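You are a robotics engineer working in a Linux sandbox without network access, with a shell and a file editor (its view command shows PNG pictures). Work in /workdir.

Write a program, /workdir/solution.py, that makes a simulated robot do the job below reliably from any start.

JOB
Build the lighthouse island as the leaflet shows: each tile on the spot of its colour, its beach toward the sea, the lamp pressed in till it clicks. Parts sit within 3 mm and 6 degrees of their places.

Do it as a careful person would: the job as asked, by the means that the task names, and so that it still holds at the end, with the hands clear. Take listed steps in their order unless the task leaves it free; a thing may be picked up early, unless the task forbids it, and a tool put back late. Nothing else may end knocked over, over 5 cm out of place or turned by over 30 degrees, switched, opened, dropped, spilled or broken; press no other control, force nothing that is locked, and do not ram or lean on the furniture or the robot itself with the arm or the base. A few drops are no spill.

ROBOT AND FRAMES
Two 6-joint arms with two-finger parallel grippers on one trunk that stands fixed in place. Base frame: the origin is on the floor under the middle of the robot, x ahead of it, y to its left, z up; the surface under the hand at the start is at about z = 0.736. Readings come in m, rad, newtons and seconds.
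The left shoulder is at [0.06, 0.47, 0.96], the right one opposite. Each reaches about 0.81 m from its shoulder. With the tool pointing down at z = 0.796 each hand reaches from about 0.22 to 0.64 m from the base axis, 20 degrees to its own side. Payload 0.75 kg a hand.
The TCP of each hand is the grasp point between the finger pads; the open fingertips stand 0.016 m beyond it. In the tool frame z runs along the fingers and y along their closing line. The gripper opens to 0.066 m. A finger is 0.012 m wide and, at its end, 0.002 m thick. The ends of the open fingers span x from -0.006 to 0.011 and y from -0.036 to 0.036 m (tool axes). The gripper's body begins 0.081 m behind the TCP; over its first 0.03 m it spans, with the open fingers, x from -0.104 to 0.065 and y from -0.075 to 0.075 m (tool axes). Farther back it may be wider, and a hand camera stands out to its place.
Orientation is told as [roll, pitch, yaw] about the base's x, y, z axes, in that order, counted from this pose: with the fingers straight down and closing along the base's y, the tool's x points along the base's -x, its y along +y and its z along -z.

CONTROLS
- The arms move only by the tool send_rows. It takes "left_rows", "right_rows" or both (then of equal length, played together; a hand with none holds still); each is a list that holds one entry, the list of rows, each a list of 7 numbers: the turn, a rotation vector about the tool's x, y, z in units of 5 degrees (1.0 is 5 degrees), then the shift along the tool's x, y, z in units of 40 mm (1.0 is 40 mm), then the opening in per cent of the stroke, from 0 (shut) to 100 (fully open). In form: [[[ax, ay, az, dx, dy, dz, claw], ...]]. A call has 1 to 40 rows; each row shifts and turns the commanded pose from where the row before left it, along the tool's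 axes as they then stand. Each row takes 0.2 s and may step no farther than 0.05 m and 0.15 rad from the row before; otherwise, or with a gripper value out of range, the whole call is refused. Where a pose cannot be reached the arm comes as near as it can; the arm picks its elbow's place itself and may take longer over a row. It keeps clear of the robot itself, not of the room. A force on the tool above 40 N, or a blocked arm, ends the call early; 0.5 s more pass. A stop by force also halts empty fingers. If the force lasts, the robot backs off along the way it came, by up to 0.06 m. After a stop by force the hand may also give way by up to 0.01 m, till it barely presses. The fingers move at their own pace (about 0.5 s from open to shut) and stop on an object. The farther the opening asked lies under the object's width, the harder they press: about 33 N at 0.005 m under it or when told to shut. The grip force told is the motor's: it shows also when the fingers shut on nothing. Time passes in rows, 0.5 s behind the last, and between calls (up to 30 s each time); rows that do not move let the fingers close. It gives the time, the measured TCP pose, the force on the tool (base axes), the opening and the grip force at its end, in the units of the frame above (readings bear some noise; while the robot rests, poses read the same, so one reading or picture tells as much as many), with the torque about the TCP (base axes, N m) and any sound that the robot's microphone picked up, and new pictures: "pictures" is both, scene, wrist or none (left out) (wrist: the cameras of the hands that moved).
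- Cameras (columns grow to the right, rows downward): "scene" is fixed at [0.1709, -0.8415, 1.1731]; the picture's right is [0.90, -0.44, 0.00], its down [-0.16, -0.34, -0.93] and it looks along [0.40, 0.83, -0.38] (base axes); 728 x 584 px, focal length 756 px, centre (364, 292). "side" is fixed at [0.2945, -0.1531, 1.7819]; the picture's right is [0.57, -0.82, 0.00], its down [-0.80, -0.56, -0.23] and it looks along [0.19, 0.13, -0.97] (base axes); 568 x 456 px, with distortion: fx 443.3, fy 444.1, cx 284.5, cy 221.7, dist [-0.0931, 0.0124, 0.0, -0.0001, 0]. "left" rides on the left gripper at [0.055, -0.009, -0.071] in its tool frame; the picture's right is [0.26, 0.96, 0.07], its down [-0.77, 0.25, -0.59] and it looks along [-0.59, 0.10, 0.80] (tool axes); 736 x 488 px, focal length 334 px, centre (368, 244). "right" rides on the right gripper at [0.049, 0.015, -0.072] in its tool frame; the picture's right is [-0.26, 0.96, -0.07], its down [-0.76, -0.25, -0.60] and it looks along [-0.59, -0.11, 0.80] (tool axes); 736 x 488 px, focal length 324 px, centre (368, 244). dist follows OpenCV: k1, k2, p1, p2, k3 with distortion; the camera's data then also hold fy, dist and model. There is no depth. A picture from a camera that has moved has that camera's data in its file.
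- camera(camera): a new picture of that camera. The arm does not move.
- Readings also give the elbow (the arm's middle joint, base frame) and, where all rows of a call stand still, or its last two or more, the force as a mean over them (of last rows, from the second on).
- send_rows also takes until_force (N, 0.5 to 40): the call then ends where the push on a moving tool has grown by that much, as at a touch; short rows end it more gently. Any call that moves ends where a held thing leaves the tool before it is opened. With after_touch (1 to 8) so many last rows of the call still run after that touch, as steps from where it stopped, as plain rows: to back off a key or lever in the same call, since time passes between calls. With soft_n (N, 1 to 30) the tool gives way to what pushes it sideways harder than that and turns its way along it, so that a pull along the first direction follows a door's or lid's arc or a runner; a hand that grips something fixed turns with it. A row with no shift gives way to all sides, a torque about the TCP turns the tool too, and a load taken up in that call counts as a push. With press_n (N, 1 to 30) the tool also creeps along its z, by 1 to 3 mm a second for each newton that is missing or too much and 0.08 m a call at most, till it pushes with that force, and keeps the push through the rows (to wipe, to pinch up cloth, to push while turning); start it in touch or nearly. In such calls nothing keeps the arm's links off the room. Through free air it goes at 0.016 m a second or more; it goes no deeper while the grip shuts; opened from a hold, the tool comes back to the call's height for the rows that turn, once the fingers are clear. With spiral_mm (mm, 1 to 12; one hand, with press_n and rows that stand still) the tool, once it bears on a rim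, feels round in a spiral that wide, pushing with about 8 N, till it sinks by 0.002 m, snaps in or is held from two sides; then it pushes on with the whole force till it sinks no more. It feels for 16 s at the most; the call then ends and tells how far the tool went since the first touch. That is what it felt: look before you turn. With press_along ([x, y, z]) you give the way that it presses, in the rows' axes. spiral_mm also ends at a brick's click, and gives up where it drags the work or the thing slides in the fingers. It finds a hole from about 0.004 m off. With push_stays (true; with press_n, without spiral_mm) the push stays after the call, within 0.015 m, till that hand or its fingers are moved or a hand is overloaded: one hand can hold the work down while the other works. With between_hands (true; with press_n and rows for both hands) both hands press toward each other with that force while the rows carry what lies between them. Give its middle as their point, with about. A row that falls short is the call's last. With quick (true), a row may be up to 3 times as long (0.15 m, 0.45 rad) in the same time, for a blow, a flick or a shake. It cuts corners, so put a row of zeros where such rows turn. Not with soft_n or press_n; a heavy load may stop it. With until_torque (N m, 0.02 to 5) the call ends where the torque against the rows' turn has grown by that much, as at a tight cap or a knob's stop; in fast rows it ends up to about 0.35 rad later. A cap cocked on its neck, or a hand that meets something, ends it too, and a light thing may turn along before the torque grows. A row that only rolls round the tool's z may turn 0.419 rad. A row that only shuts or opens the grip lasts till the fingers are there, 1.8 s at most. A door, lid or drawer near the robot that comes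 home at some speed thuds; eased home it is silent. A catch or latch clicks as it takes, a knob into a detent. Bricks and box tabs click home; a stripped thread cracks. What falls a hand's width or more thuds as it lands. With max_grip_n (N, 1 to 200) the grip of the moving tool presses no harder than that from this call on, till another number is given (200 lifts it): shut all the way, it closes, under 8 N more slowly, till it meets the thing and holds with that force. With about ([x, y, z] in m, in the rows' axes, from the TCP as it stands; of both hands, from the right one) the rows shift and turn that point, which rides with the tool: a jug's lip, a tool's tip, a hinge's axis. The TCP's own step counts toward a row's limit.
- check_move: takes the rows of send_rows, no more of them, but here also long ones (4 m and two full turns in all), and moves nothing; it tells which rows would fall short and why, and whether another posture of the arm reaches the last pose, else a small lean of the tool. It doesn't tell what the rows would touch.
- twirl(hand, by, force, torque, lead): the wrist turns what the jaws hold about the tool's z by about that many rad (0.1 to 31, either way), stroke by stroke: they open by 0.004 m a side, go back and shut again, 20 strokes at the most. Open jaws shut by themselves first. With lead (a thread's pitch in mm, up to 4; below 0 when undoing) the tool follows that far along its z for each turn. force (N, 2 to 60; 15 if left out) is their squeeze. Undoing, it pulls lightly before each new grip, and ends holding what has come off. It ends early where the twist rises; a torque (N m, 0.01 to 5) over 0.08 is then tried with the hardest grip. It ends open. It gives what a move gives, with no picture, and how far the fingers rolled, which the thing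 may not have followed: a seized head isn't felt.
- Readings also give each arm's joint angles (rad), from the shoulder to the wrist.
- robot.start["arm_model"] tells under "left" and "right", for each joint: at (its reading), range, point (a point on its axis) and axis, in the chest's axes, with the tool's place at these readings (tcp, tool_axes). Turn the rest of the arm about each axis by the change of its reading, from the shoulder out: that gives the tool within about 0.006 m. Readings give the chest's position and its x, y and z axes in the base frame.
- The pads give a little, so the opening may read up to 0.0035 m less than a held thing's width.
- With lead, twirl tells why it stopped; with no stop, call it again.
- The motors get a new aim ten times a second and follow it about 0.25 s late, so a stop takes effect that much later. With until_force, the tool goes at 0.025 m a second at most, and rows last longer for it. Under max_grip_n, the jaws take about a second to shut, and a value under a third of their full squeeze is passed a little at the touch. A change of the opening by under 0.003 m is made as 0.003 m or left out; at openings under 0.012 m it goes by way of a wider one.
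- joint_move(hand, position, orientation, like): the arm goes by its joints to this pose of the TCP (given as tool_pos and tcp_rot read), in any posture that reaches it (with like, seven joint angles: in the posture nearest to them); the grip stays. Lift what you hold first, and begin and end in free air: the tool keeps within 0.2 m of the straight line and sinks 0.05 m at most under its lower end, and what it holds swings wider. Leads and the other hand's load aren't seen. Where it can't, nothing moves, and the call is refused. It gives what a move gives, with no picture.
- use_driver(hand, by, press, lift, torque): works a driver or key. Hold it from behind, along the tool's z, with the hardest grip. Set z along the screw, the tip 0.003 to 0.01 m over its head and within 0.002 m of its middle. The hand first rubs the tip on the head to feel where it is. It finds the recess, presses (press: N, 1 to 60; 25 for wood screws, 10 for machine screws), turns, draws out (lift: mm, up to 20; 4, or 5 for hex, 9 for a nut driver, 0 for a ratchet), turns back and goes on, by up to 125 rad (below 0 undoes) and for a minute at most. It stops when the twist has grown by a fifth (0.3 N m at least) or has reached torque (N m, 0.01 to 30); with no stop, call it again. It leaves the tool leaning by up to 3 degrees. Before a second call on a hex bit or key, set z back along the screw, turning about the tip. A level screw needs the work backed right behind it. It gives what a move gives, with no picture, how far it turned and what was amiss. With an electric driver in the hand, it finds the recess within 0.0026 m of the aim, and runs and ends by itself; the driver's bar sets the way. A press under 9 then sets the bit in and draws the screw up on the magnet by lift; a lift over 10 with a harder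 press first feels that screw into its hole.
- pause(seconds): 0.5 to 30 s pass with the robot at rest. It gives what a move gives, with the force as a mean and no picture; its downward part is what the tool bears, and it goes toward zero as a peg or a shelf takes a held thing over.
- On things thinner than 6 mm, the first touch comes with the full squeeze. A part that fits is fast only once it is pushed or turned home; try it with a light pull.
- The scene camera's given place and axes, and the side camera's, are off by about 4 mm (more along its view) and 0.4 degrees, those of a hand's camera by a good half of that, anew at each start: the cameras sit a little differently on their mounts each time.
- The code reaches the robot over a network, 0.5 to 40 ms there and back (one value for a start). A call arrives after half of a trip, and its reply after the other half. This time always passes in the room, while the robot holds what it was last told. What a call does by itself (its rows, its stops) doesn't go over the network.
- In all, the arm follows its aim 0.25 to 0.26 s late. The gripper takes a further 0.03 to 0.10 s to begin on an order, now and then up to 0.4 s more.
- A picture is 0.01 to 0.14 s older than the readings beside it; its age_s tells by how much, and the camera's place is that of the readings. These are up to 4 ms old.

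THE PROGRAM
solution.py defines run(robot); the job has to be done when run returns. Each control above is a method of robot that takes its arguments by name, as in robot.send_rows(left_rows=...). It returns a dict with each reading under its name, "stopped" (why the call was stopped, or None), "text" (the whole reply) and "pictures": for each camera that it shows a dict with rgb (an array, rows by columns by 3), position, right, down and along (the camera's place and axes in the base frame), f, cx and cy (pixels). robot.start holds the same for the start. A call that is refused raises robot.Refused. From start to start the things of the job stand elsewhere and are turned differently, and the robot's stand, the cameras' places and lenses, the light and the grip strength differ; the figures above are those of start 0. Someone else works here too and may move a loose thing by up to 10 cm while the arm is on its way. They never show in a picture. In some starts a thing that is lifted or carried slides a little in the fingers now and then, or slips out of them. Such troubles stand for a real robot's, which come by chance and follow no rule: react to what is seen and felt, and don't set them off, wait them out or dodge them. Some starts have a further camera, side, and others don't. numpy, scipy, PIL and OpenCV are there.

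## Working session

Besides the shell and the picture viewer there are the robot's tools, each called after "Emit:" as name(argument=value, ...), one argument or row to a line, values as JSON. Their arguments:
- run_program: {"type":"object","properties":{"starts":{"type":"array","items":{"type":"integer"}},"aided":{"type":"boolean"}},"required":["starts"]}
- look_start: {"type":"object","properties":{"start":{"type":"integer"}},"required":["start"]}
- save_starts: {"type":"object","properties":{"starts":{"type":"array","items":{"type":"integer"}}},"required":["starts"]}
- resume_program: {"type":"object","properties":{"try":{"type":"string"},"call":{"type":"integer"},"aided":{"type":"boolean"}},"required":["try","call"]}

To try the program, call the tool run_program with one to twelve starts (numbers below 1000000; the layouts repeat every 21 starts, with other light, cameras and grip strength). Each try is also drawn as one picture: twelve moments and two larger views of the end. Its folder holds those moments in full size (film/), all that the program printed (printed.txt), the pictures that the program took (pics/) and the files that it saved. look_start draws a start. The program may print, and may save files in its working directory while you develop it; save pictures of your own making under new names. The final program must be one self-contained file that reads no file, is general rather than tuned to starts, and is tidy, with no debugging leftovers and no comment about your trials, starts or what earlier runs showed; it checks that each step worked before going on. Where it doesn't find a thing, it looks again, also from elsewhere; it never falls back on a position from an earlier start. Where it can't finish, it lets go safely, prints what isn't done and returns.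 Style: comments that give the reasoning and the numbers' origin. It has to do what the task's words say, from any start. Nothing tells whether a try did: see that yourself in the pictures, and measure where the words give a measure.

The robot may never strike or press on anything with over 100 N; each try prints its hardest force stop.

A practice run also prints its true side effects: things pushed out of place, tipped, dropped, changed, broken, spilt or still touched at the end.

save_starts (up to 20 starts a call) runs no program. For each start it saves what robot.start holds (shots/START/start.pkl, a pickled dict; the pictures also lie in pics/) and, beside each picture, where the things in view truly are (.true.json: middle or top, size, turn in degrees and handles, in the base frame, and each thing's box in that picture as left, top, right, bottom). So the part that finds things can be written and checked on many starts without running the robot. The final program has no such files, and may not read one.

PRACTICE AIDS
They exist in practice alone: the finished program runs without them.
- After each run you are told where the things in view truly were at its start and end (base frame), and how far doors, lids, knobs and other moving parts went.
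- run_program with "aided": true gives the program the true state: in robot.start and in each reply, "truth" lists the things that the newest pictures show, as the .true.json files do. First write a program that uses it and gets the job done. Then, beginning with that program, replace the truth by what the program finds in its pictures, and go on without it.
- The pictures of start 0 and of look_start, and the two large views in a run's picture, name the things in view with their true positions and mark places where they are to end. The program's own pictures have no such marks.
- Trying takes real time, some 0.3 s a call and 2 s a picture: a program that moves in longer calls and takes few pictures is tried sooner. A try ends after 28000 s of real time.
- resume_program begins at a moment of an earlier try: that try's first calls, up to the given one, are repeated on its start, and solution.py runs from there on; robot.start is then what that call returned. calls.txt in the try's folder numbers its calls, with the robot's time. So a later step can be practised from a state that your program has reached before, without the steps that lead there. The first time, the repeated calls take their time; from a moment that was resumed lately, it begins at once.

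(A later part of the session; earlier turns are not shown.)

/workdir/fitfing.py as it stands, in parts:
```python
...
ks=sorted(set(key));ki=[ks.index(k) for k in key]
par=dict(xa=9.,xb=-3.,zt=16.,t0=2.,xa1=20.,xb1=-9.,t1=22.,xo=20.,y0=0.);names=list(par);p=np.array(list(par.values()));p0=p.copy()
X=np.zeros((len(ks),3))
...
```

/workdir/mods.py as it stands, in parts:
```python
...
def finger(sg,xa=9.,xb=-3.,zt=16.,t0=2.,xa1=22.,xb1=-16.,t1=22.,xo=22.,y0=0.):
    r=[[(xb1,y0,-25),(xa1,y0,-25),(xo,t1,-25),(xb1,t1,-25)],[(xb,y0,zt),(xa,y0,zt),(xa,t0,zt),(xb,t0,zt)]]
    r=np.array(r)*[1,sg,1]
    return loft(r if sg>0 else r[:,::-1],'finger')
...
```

View /workdir/tmp/a.png

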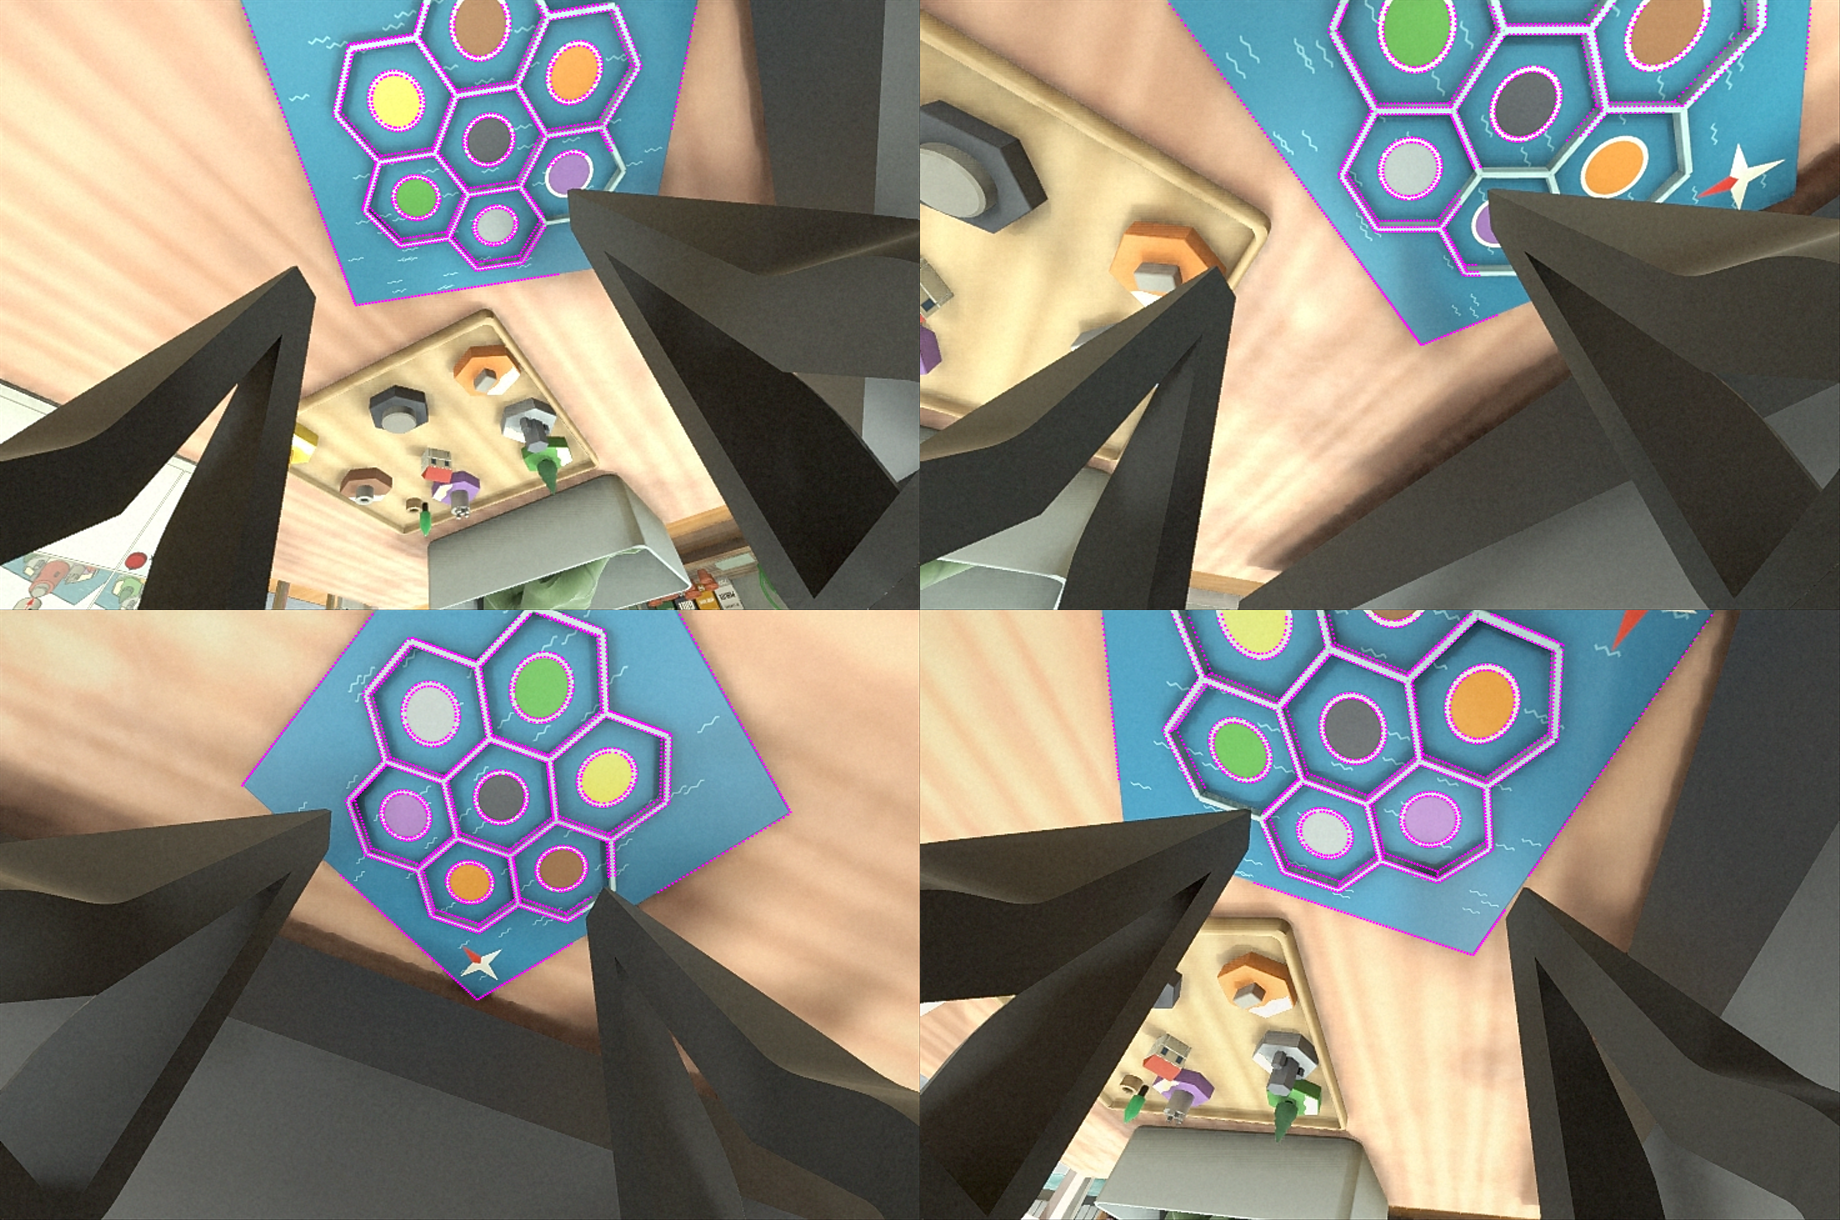

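```bash
cd /workdir && sed -i 's/(xo,t1,-25)/(xa1,t1,-25)/' mods.py && sed -i 's/xo=20.,y0=0.)/y0=0.)/; s/xb=-3.,zt=16.,t0=2.,xa1=20./xb=-1.,zt=16.,t0=2.,xa1=17./' fitfing.py && sed -i '/^print(\[round/d' fitfing.py && export OMP_NUM_THREADS=1; python3 fitfing.py
```

```text
20 {'xa': 8.84, 'xb': -1.08, 'zt': 15.39, 't0': 1.87, 'xa1': 16.92, 'xb1': -8.13, 't1': 19.63, 'y0': -0.32} [1.8  1.62 2.24] [ 1.93 -0.91  0.67 -0.28  2.81 -1.84]
14 {'xa': 8.52, 'xb': -1.76, 'zt': 16.36, 't0': 1.54, 'xa1': 17.31, 'xb1': -8.93, 't1': 18.27, 'y0': 0.21} [1.93 1.78 2.39] [ 1.83 -0.92  1.31  0.05  3.24 -2.65]
10 {'xa': 8.46, 'xb': -1.86, 'zt': 16.61, 't0': 1.46, 'xa1': 17.31, 'xb1': -9.14, 't1': 18.26, 'y0': 0.33} [1.96 1.83 2.52] [ 1.83 -0.96  1.33  0.01  3.23 -2.58]
6 {'xa': 8.53, 'xb': -1.7, 'zt': 16.4, 't0': 1.42, 'xa1': 17.27, 'xb1': -9.23, 't1': 18.36, 'y0': 0.29} [1.94 1.84 2.49] [ 1.8  -0.97  1.41 -0.07  3.18 -2.4 ]
3 {'xa': 8.68, 'xb': -1.45, 'zt': 16.05, 't0': 1.36, 'xa1': 17.22, 'xb1': -9.46, 't1': 18.48, 'y0': 0.2} [1.89 1.83 2.35] [ 1.74 -0.96  1.61 -0.19  3.13 -2.09]
2 {'xa': 8.78, 'xb': -1.3, 'zt': 15.79, 't0': 1.32, 'xa1': 17.25, 'xb1': -9.51, 't1': 18.38, 'y0': 0.14} [1.85 1.83 2.18] [ 1.67 -0.92  1.82 -0.24  3.13 -1.9 ]
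[0.77 0.72 0.77 0.7  0.78 0.8  0.75 0.74 0.71 0.71 0.71 0.65 0.76 0.65 0.72 0.68 0.68 0.64 0.49 0.67 0.79 0.69 0.75 0.67 0.77 0.76 0.79 0.7  0.76 0.64 0.7  0.71 0.7  0.68 0.77 0.69 0.73 0.62 0.76
 0.69 0.66 0.42 0.03 0.51 0.52 0.61] [0.27 0.29 0.37 0.19 0.28 0.34 0.44 0.1  0.25 0.06 0.32 0.26 0.08 0.35 0.28 0.12 0.51 0.26 0.1  0.39 0.25]
```

View /workdir/tmp/a.png

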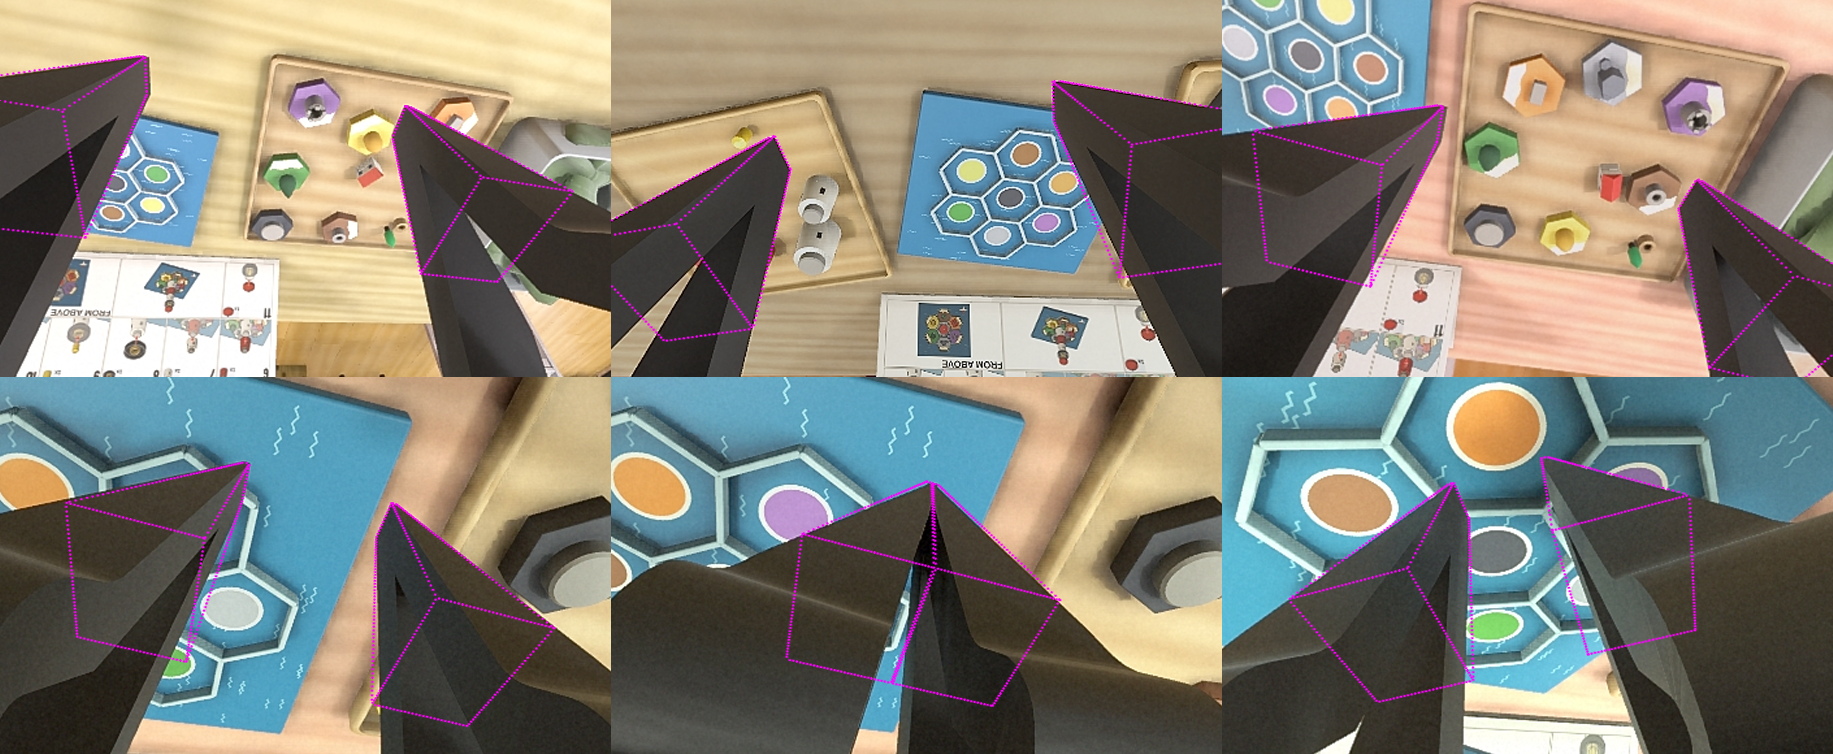

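```bash
cd /workdir && ls && cat kin.py && cat xarm.py && cat tools.py
```

```text
ba.py
fing.py
fitboard.py
fitfing.py
flex.py
flex2.py
kin.py
mods.py
pics
runs
shots
solution.py
start0
tmp
tools.py
vis.py
xarm.py
xbase.py
import numpy as np
from scipy.spatial.transform import Rotation as Rot
DOWN=np.diag([-1.,1.,-1.])
def rpy2R(r): return Rot.from_euler('xyz',r).as_matrix()@DOWN
def rx(a): c,s=np.cos(a),np.sin(a); return np.array([[1,0,0],[0,c,-s],[0,s,c]])
def ry(a): c,s=np.cos(a),np.sin(a); return np.array([[c,0,s],[0,1,0],[-s,0,c]])
def rz(a): c,s=np.cos(a),np.sin(a); return np.array([[c,-s,0],[s,c,0],[0,0,1]])
SH={'left':np.array([0.06,0.47,0.96]),'right':np.array([0.06,-0.47,0.96])}
UP=np.array([0.05955,0,0.3]);FORE=0.3;HAND=0.1997
TOOL=np.array([[0,0,1.],[0,1,0],[-1,0,0]])
def q_of(h,a):
    s=-1 if h=='left' else 1
    return np.array([s*a[0],a[1],a[3],s*a[4],a[5],s*a[6]])
def fk(h,q,jac=False):
    R=rz(q[0]);p=SH[h];ax=[np.array([0,0,1.]),R[:,1]];pt=[p,p]
    R=R@ry(q[1]);p=p+R@UP;ax.append(R[:,1]);pt.append(p)
    R=R@ry(q[2]-np.pi/2);p=p+R[:,0]*FORE;ax.append(R[:,0]);pt.append(p)
    R=R@rx(q[3]);ax.append(R[:,1]);pt.append(p)
    R=R@ry(q[4]);ax.append(R[:,0]);pt.append(p)
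    R=R@rx(q[5]);p=p+R[:,0]*HAND
    if jac: return p,R@TOOL,np.array([[*np.cross(a,p-c),*a] for a,c in zip(ax,pt)]).T
    return p,R@TOOL
def ik(h,p,R):
    w=p-R[:,2]*HAND-SH[h];q0=np.arctan2(w[1],w[0]);r=np.hypot(w[0],w[1]);d=np.linalg.norm(w)
    U=np.linalg.norm(UP);b=np.arctan2(UP[0],UP[2])
    e=np.arccos(np.clip((d*d-U*U-FORE**2)/(2*U*FORE),-1,1))
    q1=np.arctan2(r,w[2])-np.arctan2(FORE*np.sin(e),U+FORE*np.cos(e))-b;q2=e+b
    M=(rz(q0)@ry(q1+q2-np.pi/2)).T@R@TOOL.T
    return np.array([q0,q1,q2,np.arctan2(M[1,0],-M[2,0]),np.arccos(np.clip(M[0,0],-1,1)),np.arctan2(M[0,1],M[0,2])])
import pickle, time
np.set_printoptions(precision=4,suppress=True,linewidth=200)
LOG=[]
def dump(): pickle.dump(LOG,open('log.pkl','wb'))
def R2rpy(R): return Rot.from_matrix(R@DOWN).as_euler('xyz')
def tool(h,p,spin=0,tilt=0):
    a=np.arctan2(p[1]-SH[h][1],p[0]-SH[h][0])
    return rz(a)@ry(-np.radians(tilt))@rz(np.radians(spin))@DOWN
def autotilt(h,p,spin=0,t0=0):
    for t in range(t0,70,2):
        q=ik(h,np.array(p),tool(h,p,spin,t))
        if q[1]<1.15 and q[2]>0.6: return tool(h,p,spin,t)
    raise Exception('reach %s'%p)
LP=np.array([2,-5,1,4,1,5])*1e-3; LN=np.array([-2,-42,-14,-4,-3,-5])*1e-3
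def split(h,p,R):
    M=rz(-np.arctan2(p[1]-SH[h][1],p[0]-SH[h][0]))@R@DOWN
    return Rot.from_matrix(M).as_euler('YXZ')
def join(h,p,a):
    return rz(np.arctan2(p[1]-SH[h][1],p[0]-SH[h][0]))@Rot.from_euler('YXZ',a).as_matrix()@DOWN
class Arm:
    def __init__(s,robot,h):
        s.r=robot;s.h=h;s.claw=100.
        s.last=robot.start
        s.p=np.array(robot.start[h+'_tool_pos']);s.R=rpy2R(robot.start[h+'_tcp_rot']);s.dir=np.zeros(6)
    def jm(s,p,R,tag='jm'):
        q=ik(s.h,np.array(p),R);g=-1 if s.h=='left' else 1
        r=s.r.joint_move(hand=s.h,position=[float(x) for x in p],orientation=[float(x) for x in R2rpy(R)],like=[float(x) for x in (g*q[0],q[1],0,q[2],g*q[3],q[4],g*q[5])])
        s.p=np.array(p);s.R=R;s.gp=s.p;s.gR=R;s.note(r,tag)
    def note(s,r,tag):
        s.last=r;h=s.h
        s.mp=np.array(r[h+'_tool_pos']);s.mR=rpy2R(r[h+'_tcp_rot']);s.q=q_of(h,r[h+'_joint angles'])
        LOG.append(dict(tag=tag,h=h,p=s.p.copy(),R=s.R.copy(),gp=s.gp,gR=s.gR,r=r,dir=s.dir.copy()))
        print(len(LOG)-1,tag,h,'t',r['time'],'goal',s.gp,'err',np.round((s.mp-s.gp)*1e3,1),np.round((s.q-ik(h,s.p,s.R))*1e3),'F',r[h+'_wrist_force'],'w',r[h+'_grip_width'],r['stopped'],[(k,v) for k,v in r.items() if 'reach' in k or 'sound' in k])
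    def go(s,p=None,R=None,claw=None,step=0.025,hold=1,tag='',**kw):
        if claw is not None: s.claw=claw
        p=s.gp if p is None else np.array(p,float);R=s.gR if R is None else R
        a0=split(s.h,s.gp,s.gR);a1=split(s.h,p,R)
        n=int(max(1,np.ceil(np.linalg.norm(p-s.gp)/step),np.ceil(np.linalg.norm(a1-a0)/0.11)))
        q=ik(s.h,s.gp,s.gR);rows=[]
        for i in range(1,n+1):
            q2=ik(s.h,s.gp+(p-s.gp)*i/n,join(s.h,s.gp+(p-s.gp)*i/n,a0+(a1-a0)*i/n))
            s.dir=np.where(abs(q2-q)>5e-4,np.sign(q2-q),s.dir);q=q2
            pc,Rc=fk(s.h,q+np.where(s.dir>0,LP,0)+np.where(s.dir<0,LN,0))
            v=Rot.from_matrix(s.R.T@Rc).as_rotvec();d=pc-s.p
            m=int(max(1,np.ceil(np.linalg.norm(d)/0.049),np.ceil(np.linalg.norm(v)/0.149)))
            for k in range(m):
                rows.append([float(x) for x in (*(np.degrees(v/m)/5),*(s.R.T@d/m/0.04),s.claw)]);s.R=s.R@Rot.from_rotvec(v/m).as_matrix()
            s.p=pc
        rows+=[[0]*6+[s.claw]]*hold
        s.gp=p;s.gR=R
        while len(rows)>40: s.r.send_rows(**{s.h+'_rows':[rows[:40]]});rows=rows[40:]
        r=s.r.send_rows(**{s.h+'_rows':[rows]},**kw);s.note(r,tag)
        return r
import pickle, json, glob, numpy as np, cv2
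from PIL import Image
def load(s): return pickle.load(open(f'/workdir/shots/{s}/start.pkl','rb'))
def truth(s):
    d={}
    for f in glob.glob(f'/workdir/shots/{s}/pics/*.true.json'):
        for t in json.load(open(f))['things']: d[t['name']]=t
    return d
def save(a,name,scale=1,interp=cv2.INTER_CUBIC):
    a=np.ascontiguousarray(a)
    if scale!=1: a=cv2.resize(a,None,fx=scale,fy=scale,interpolation=interp if scale>1 else cv2.INTER_AREA)
    Image.fromarray(np.clip(a,0,255).astype(np.uint8)).save('/workdir/tmp/'+name+'.png')
def grid(ims,cols):
    h=max(i.shape[0] for i in ims); w=max(i.shape[1] for i in ims)
    rows=(len(ims)+cols-1)//cols
    o=np.zeros((rows*h,cols*w,3),np.uint8)
    for k,i in enumerate(ims):
        if i.ndim==2: i=np.dstack([i]*3)
        o[k//cols*h:k//cols*h+i.shape[0],k%cols*w:k%cols*w+i.shape[1]]=i[...,:3]
    return o
```

```bash
cd /workdir && cat vis.py && cat mods.py && cat ba.py && cat fitboard.py
```

```text
import numpy as np, cv2
from scipy.spatial.transform import Rotation as Rot
from kin import *
MM=1e-3
def pose(R=np.eye(3),p=(0,0,0)):
    T=np.eye(4);T[:3,:3]=R;T[:3,3]=p;return T
inv=np.linalg.inv
def apply(T,P): return P@T[:3,:3].T+T[:3,3]
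def unit(v): return v/(np.linalg.norm(v,axis=-1,keepdims=True)+1e-12)
def lathe(profile,mat,n=32,at=(0,0),phase=0):
    a=np.radians(phase)+np.arange(n+1)*2*np.pi/n
    k=1 if n<16 else 1+(np.pi/n)**2/3
    ring=lambda r,z:np.c_[at[0]+k*r*np.cos(a),at[1]+k*r*np.sin(a),np.full(n+1,z)]
    out=[]
    for (r0,z0),(r1,z1) in zip(profile,profile[1:]):
        A,B=ring(r0,z0),ring(r1,z1)
        for i in range(n):
            out.append((np.array([A[i]]+[A[i+1]]*int(r0>0)+[B[i+1]]*int(r1>0)+[B[i]]),mat))
    return out
def loft(rings,mat,caps=True):
    rings=[np.array(r,float) for r in rings];n=len(rings[0])
    out=[(np.array([A[i],A[(i+1)%n],B[(i+1)%n],B[i]]),mat) for A,B in zip(rings,rings[1:]) for i in range(n)]
    return out+([(rings[0][::-1],mat),(rings[-1],mat)] if caps else [])
def rect(x,y,z): return [(-x,-y,z),(x,-y,z),(x,y,z),(-x,y,z)]
def moved(polys,T): return [(apply(T,p),m) for p,m in polys]

PAINT={'wood':(215,175,120),'sea':(60,145,180),'rib':(175,210,215),'white':(235,232,222),'rock':(80,85,95),'forest':(80,170,70),'crag':(150,160,170),
 'heath':(150,95,190),'garden':(235,140,55),'harbour':(170,105,70),'field':(245,220,60),'sand':(240,235,205),'stone':(170,170,162),'hay':(225,170,40),
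 'pine':(45,110,65),'slate':(105,112,122),'red':(210,55,50),'window':(50,55,65),'beacon':(25,175,95),'black':(55,58,60),'brass':(225,190,70),'lamp':(255,230,40),
 'glass':(170,180,170),'finger':(50,48,45)}
OPP=np.array([[1/3,1/3,1/3],[1.,-1,0],[.5,.5,-1]],'f4').T*np.array([1,1.3,1.1],'f4')
def tone(rgb): return np.log(np.asarray(rgb,'f4')+25)@OPP
class Shape:
    def __init__(s,polys):
        s.V=np.vstack([p for p,_ in polys])*MM;tri=[];s.mat=[];edges={};k=0
        keys=[tuple(v) for v in np.round(s.V*1e5+0.123).astype(int)]
        for p,m in polys:
            n=len(p)
            for i in range(n):
                a,b=k+i,k+(i+1)%n
                edges.setdefault(frozenset((keys[a],keys[b])),[a,b]).append(len(tri))
            tri+=[(k,k+i,k+i+1) for i in range(1,n-1)];s.mat+=[m]*(n-2);k+=n
        s.tri=np.array(tri);C=s.V[s.tri];s.N=unit(np.cross(C[:,1]-C[:,0],C[:,2]-C[:,0]));s.D=(s.N*C[:,0]).sum(1)
        E=np.array([(e[0],e[1],e[2],e[-1]) for e in edges.values()]);s.E=E[:,:2];s.EF=E[:,2:]
        s.crease=(E[:,2]==E[:,3])|((s.N[E[:,2]]*s.N[E[:,3]]).sum(1)<0.8)
        s.mid=(s.V.min(0)+s.V.max(0))/2;s.rad=np.linalg.norm(s.V-s.mid,axis=1).max();s.mat=np.array(s.mat)
        s.solid=s.mat!='glass'
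        s.tone=tone(np.array([PAINT[m] for m in s.mat])*(0.62+0.38*s.N[:,2:].clip(-0.4,1)))
    def cast(s,eye,d):
        """nearness (1 = at the ray's end, more = nearer) and face of the first hit"""
        c=s.mid-eye;near=np.flatnonzero(c@c-(unit(d)@c)**2<s.rad**2);out=np.zeros(len(d));face=np.zeros(len(d),int)
        front=np.flatnonzero(s.N@eye-s.D>1e-6)
        if len(near) and len(front):
            M=inv((s.V[s.tri[front]]-eye).transpose(0,2,1)).astype('f4');D=d[near].astype('f4')
            a,b,c=D@M[:,0].T,D@M[:,1].T,D@M[:,2].T
            t=(a+b+c)*(np.minimum(np.minimum(a,b),c)>-1e-3);j=t.argmax(1)
            out[near]=t[np.arange(len(j)),j];face[near]=front[j]
        return out,face
    def outline(s,eye,gap):
        front=(s.N@eye>s.D);a,b=front[s.EF].T
        e=np.flatnonzero((a!=b)|(s.crease&(a|b)))
        A,B=s.V[s.E[e,0]],s.V[s.E[e,1]]
        ang=np.linalg.norm(unit(A-eye)-unit(B-eye),axis=1)+1e-9;cum=np.cumsum(ang)
        at=np.arange(gap/2,cum[-1],gap);i=np.searchsorted(cum,at);t=(cum[i]-at)/ang[i]
        return A[i]+(B-A)[i]*t[:,None],unit(B-A)[i],e[i],t
def cast(scene,d):
    near=np.zeros(len(d));col=np.tile(tone(PAINT['wood']),(len(d),1))
    for sh,T in scene:
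        I=inv(T);t,f=sh.cast(I[:3,3],d@I[:3,:3].T);hit=t>near
        near[hit]=t[hit];col[hit]=sh.tone[f[hit]]
    return near,col
class View:
    def __init__(s,r,h):
        c=r['pictures'][h];s.rgb=c['rgb'];s.f=c['f'];s.c=np.array([c['cx'],c['cy']])-0.5;s.h=h;s.r=r
        s.T=pose(Rot.from_matrix(np.array([c['right'],c['down'],c['along']]).T).as_matrix(),c['position'])
        s.img=cv2.GaussianBlur(tone(s.rgb),(0,0),0.7)
        if h in SH:
            s.tool=pose(rpy2R(r[h+'_tcp_rot']),r[h+'_tool_pos']);s.mount=inv(s.tool)@s.T;s.w=r[h+'_grip_width'];s.q=q_of(h,r[h+'_joint angles'])
        s.free=np.ones(s.rgb.shape[:2],np.uint8)
    def px(s,C): return C[...,:2]/np.maximum(C[...,2:],1e-3)*s.f+s.c
    def ray(s,u): return np.c_[(u-s.c)/s.f,np.ones(len(u))]
    def inside(s,u):
        H,W=s.free.shape;x,y=np.round(u).astype(int).T
        return (x>2)&(y>2)&(x<W-3)&(y<H-3)&(s.free[y.clip(0,H-1),x.clip(0,W-1)]>0)
    def samples(s,sh,T,others=(),gap=3):
        P,t,e,tt=sh.outline(inv(T)[:3,3],gap/s.f);C=apply(T,P);scene=[(sh,T),*others]
        ok=s.inside(s.px(C));ok[ok]=cast(scene,C[ok]-unit(C[ok])*8e-4)[0]<1
        P,t,e,tt,C=P[ok],t[ok],e[ok],tt[ok],C[ok];u=s.px(C)
        n=unit(s.px(C+t@T[:3,:3].T*1e-4)-u)[:,::-1]*[1,-1]
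        step=cast(scene,s.ray(u+n))[1]-cast(scene,s.ray(u-n))[1]
        return P,n,step,e,tt
    def edges(s,u,n,step,reach):
        k=np.arange(-reach-1,reach+1.01,0.5);t=n[:,::-1]*[1,-1]
        prof=0
        for o in (-1.2,0,1.2):
            m=((u+o*t)[:,None]+k[:,None]*n[:,None]).astype('f4');prof=prof+cv2.remap(s.img,m,None,cv2.INTER_CUBIC,borderMode=cv2.BORDER_REPLICATE)/3
        G=prof[:,2:]-prof[:,:-2];g=np.linalg.norm(G,axis=2);k=k[2:-2]
        sure=np.minimum((step**2).sum(1)/0.05,2.5)[:,None]
        like=np.exp(sure*((unit(G)*unit(step)[:,None]).sum(2)-1))[:,1:-1]
        lin=np.exp(prof@inv(OPP));lin=np.linalg.norm(lin[:,2:]-lin[:,:-2],axis=2)
        a,b,c=lin[:,:-2],lin[:,1:-1],lin[:,2:];g=g[:,1:-1]
        sc=np.where((b>=a)&(b>c),g/(g+0.25)*like*np.exp(-(k/reach)**2),0);j=sc.argmax(1);i=np.arange(len(u))
        a,b,c,g=a[i,j],b[i,j],c[i,j],g[i,j]
        off=k[j]+0.25*(a-c)/np.minimum(a-2*b+c,-1e-6)
        ok=sc[i,j]>0
        return np.where(ok,off,0),np.where(ok,like[i,j]*g**3/(g**3+0.045**3),0)
    def field(s,blur=1.2):
        gx=cv2.Sobel(s.img,-1,1,0)/8;gy=cv2.Sobel(s.img,-1,0,1)/8;xx,xy,yy=(gx*gx).sum(2),(gx*gy).sum(2),(gy*gy).sum(2)
        w=s.free/(xx+yy+0.07**2);r=np.sqrt(w)[...,None]
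        return cv2.GaussianBlur(np.dstack([(xx-yy)*w,2*xy*w,gx*r,gy*r]).astype('f4'),(0,0),blur)
def probe(n,step):
    k=np.minimum((step**2).sum(1)/0.15,0.8)[:,None];d=unit(step)
    return np.c_[(1-k)*np.c_[n[:,0]**2-n[:,1]**2,2*n[:,0]*n[:,1]],k*n[:,:1]*d,k*n[:,1:]*d].astype('f4')
def draw(v,items,zoom=2,box=None,gap=2.5):
    U=[]
    for sh,T in items:
        U.append(v.px(apply(T,v.samples(sh,T,[o for o in items if o[0] is not sh],gap)[0])))
    U=np.vstack(U)
    if box is None: box=(0,0,v.rgb.shape[1],v.rgb.shape[0])
    elif np.isscalar(box):
        c=(U.min(0)+U.max(0))/2 if len(U) else v.c;hw=max(np.ptp(U,axis=0))/2+8 if len(U) else 100;zoom=box/2/hw;box=(c[0]-hw,c[1]-hw,c[0]+hw,c[1]+hw)
    A=np.array([[zoom,0,-box[0]*zoom],[0,zoom,-box[1]*zoom]],float)
    a=cv2.warpAffine((255*(v.rgb/255.)**0.8).astype(np.uint8),A,(int(round((box[2]-box[0])*zoom)),int(round((box[3]-box[1])*zoom))),flags=cv2.INTER_CUBIC)
    for u in U: cv2.circle(a,tuple(int(x) for x in (u-box[:2])*zoom*16),10,(255,0,255),-1,cv2.LINE_AA,4)
    return a
from vis import *
CELL={'forest':30,'crag':90,'heath':150,'garden':210,'harbour':270,'field':330}
def board(X=110,Y=105,H=12,pitch=56.6,wall=1.4,top=18.8,r0=13,r1=15):
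    o=loft([rect(X,Y,0),rect(X,Y,H)],'sea')
    cs={'rock':np.zeros(2),**{n:pitch*np.array([np.cos(np.radians(a)),np.sin(np.radians(a))]) for n,a in CELL.items()}}
    k=1/np.cos(np.pi/6);rim=[]
    for n,c in cs.items():
        o+=lathe([(r0,H+.1),(0,H+.1)],n,24,c)+lathe([(r1,H+.05),(0,H+.05)],'white',24,c)
        o+=lathe([(pitch/2*k,top),((pitch/2-wall)*k,top),((pitch/2-wall)*k,H)],'rib',6,c)
        if n!='rock':
            for a,b in ((-90,-30),(-30,-30),(30,30)):
                d=lambda a:np.array([np.cos(np.radians(CELL[n]+a)),np.sin(np.radians(CELL[n]+a))])
                rim.append((c+d(a)*pitch/2*k,d(b)*wall*k))
    o+=loft([[(*(p+w*d),z) for p,d in rim] for w,z in ((1,H),(1,top),(0,top))],'rib',False)
    return o
def finger(sg,xa=9.,xb=-3.,zt=16.,t0=2.,xa1=22.,xb1=-16.,t1=22.,xo=22.,y0=0.):
    r=[[(xb1,y0,-25),(xa1,y0,-25),(xa1,t1,-25),(xb1,t1,-25)],[(xb,y0,zt),(xa,y0,zt),(xa,t0,zt),(xb,t0,zt)]]
    r=np.array(r)*[1,sg,1]
    return loft(r if sg>0 else r[:,::-1],'finger')
def fingers(w=66.,**k):
    return sum([moved(finger(sg,**k),pose(p=(0,sg*w/2,0))) for sg in (1,-1)],[])
from tools import *; from mods import *
import inspect
np.set_printoptions(precision=2,suppress=True,linewidth=200)
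def defaults(fn): return {k:p.default for k,p in inspect.signature(fn).parameters.items() if p.default is not inspect._empty}
def twist(x): return pose(Rot.from_rotvec(x[3:]).as_matrix(),x[:3])
def roughmask(v):
    M=inv(v.mount)
    for sg in (1,-1):
        S=[[(x,sg*(v.w*500+y),z) for x in (x0,x1) for y in (-2,t)] for z,x0,x1,t in ((17,-5,13,4),(-22,-14,26,24),(-32,-16,33,30),(-55,-24,36,34))]
        for a,b in zip(S,S[1:]): cv2.fillConvexPoly(v.free,cv2.convexHull(v.px(apply(M,np.array(a+b)*MM)).astype(np.int32)),0)
    return v
def coarse(v,sh,T,R=30,blur=1.5):
    P,n,step,_,_=v.samples(sh,T);u=v.px(apply(T,P))
    if len(u)<5: return T,0
    A=np.pad(v.field(blur),((R,R),(R,R),(0,0)));S=0
    for (x,y),m in zip(np.round(u).astype(int),probe(n,step)): S=S+A[y:y+2*R+1,x:x+2*R+1]@m
    j=np.array(np.unravel_index(S.argmax(),S.shape))[::-1]-R
    c=np.median(u,0);a=unit(np.r_[c-v.c,v.f]);b=unit(np.r_[c+j-v.c,v.f])
    return pose(Rot.from_rotvec(np.cross(a,b)).as_matrix())@T,S.max()/len(u)
def match(v,sh,T,reach,gap=3,others=()):
    P,n,step,e,tt=v.samples(sh,T,others,gap);u=v.px(apply(T,P))
    if len(u)==0: return P,e,tt,u,u,np.zeros(0),np.zeros(0)
    off,w=v.edges(u,n,step,reach)
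    return P,e,tt,u+off[:,None]*n,n,w,off
def gn(res,x,sig,it=4):
    for _ in range(it):
        r,w,pr=res(x);J=[]
        for i in range(len(x)):
            y=x.copy();y[i]+=1e-4;r2,_,p2=res(y);J.append(np.r_[r2-r,p2-pr]/1e-4)
        J=np.array(J).T;W=np.r_[w/(1+(r/sig)**2)**2,np.ones(len(pr))]
        H=J.T@(J*W[:,None])+1e-9*np.eye(len(x));x=x-np.linalg.solve(H,J.T@(W*np.r_[r,pr]))
    return x,H
SC=np.array([1e-3]*3+[1e-2]*3)
def refine(v,sh,T,reaches=(10,7,5,3,2),prior=(.05,.05,.05,.3,.3,.1)):
    x=np.zeros(6)
    for reach in reaches:
        P,e,tt,m,n,w,off=match(v,sh,T@twist(x*SC),reach)
        x,_=gn(lambda x:(((v.px(apply(T@twist(x*SC),P))-m)*n).sum(1),w,x*prior),x,reach/2.5)
    return T@twist(x*SC),(w*(abs(off)<1)).mean() if len(w) else 0
def fitdims(fn,par,free,obs,reaches=(3,2,2),prior=(.05,.05,.05,.3,.3,.1),dp=0.5):
    """obs: list of [view,T]; every view has its own pose"""
    par=dict(defaults(fn),**par);p0=np.array([par[k] for k in free],float);X=[np.zeros(6) for _ in obs];p=p0.copy()
    verts=lambda p:np.vstack([a for a,_ in fn(**dict(par,**dict(zip(free,p))))])*MM
    for reach in reaches:
        sh=Shape(fn(**dict(par,**dict(zip(free,p)))))
        Ms=[match(v,sh,T@twist(x*SC),reach,2) for (v,T),x in zip(obs,X)]
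        for it in range(4):
            V=verts(p);dV=[verts(p+1e-3*np.eye(len(p))[i]) for i in range(len(p))]
            A=np.eye(len(p))*dp**2;b=(p-p0)*dp**2;back=[]
            for (v,T),x,(P,e,tt,m,n,w,off) in zip(obs,X,Ms):
                f=lambda V,x:((v.px(apply(T@twist(x*SC),V[sh.E[e,0]]+(V[sh.E[e,1]]-V[sh.E[e,0]])*tt[:,None]))-m)*n).sum(1)
                r=f(V,x);W=w/(1+(r/(reach/3))**2)**2
                Jp=np.array([(f(d,x)-r)/1e-3 for d in dV]).T;Jx=np.array([(f(V,x+1e-3*np.eye(6)[i])-r)/1e-3 for i in range(6)]).T
                Hx=inv(Jx.T@(Jx*W[:,None])+np.diag(prior)**2);gx=Jx.T@(W*r)+np.array(prior)**2*x;B=Jp.T@(Jx*W[:,None])
                A=A+Jp.T@(Jp*W[:,None])-B@Hx@B.T;b=b+Jp.T@(W*r)-B@Hx@gx;back.append((Hx,gx,B))
            d=-np.linalg.solve(A,b);p=p+d
            X=[x-Hx@(gx+B.T@d) for x,(Hx,gx,B) in zip(X,back)]
    print(fn.__name__,', '.join('%s=%.2f'%(k,x) for k,x in zip(free,p)),'| sd',np.sqrt(np.diag(inv(A)))*.5,'| inl',np.array([(m[5]*(abs(m[6])<1)).mean() for m in Ms]))
    for o,x in zip(obs,X): o[1]=o[1]@twist(x*SC)
    return dict(par,**dict(zip(free,p)))
from ba import *
L=pickle.load(open('runs/005_start0/log.pkl','rb'))
sh=Shape(board());obs=[];S=0.9395
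for l in L:
    if l['tag']!='board': continue
    v=roughmask(View(l['r'],l['h']));v.l=l
    T=inv(v.T)@pose(rz(np.radians(-26))*S,[0.299,-0.003,0.736])
    best=(None,0)
    for a in (0,-3,3,-6,6):
        ax=v.T[:3,:3].T@rz(v.q[0])[:,1];c=inv(v.mount)[:3,3];Rr=Rot.from_rotvec(ax*np.radians(a)).as_matrix()
        T1,s=coarse(v,sh,pose(Rr,c-Rr@c)@T,40)
        if s>best[1]: best=(T1,s)
    T2,s2=refine(v,sh,best[0]);print('%.2f/%.2f'%(best[1],s2),end=' ')
    obs.append([v,T2])
print()
par=fitdims(board,{},['Y','H','pitch','wall','top','r0','r1'],obs,(4,3,2))
pickle.dump([(o[0].l,o[1]) for o in obs],open('tmp/boardobs.pkl','wb'))
sh=Shape(board(**par))
save(grid([draw(o[0],[(sh,o[1])],1.25) for o in obs[3::14]],2),'a')
```

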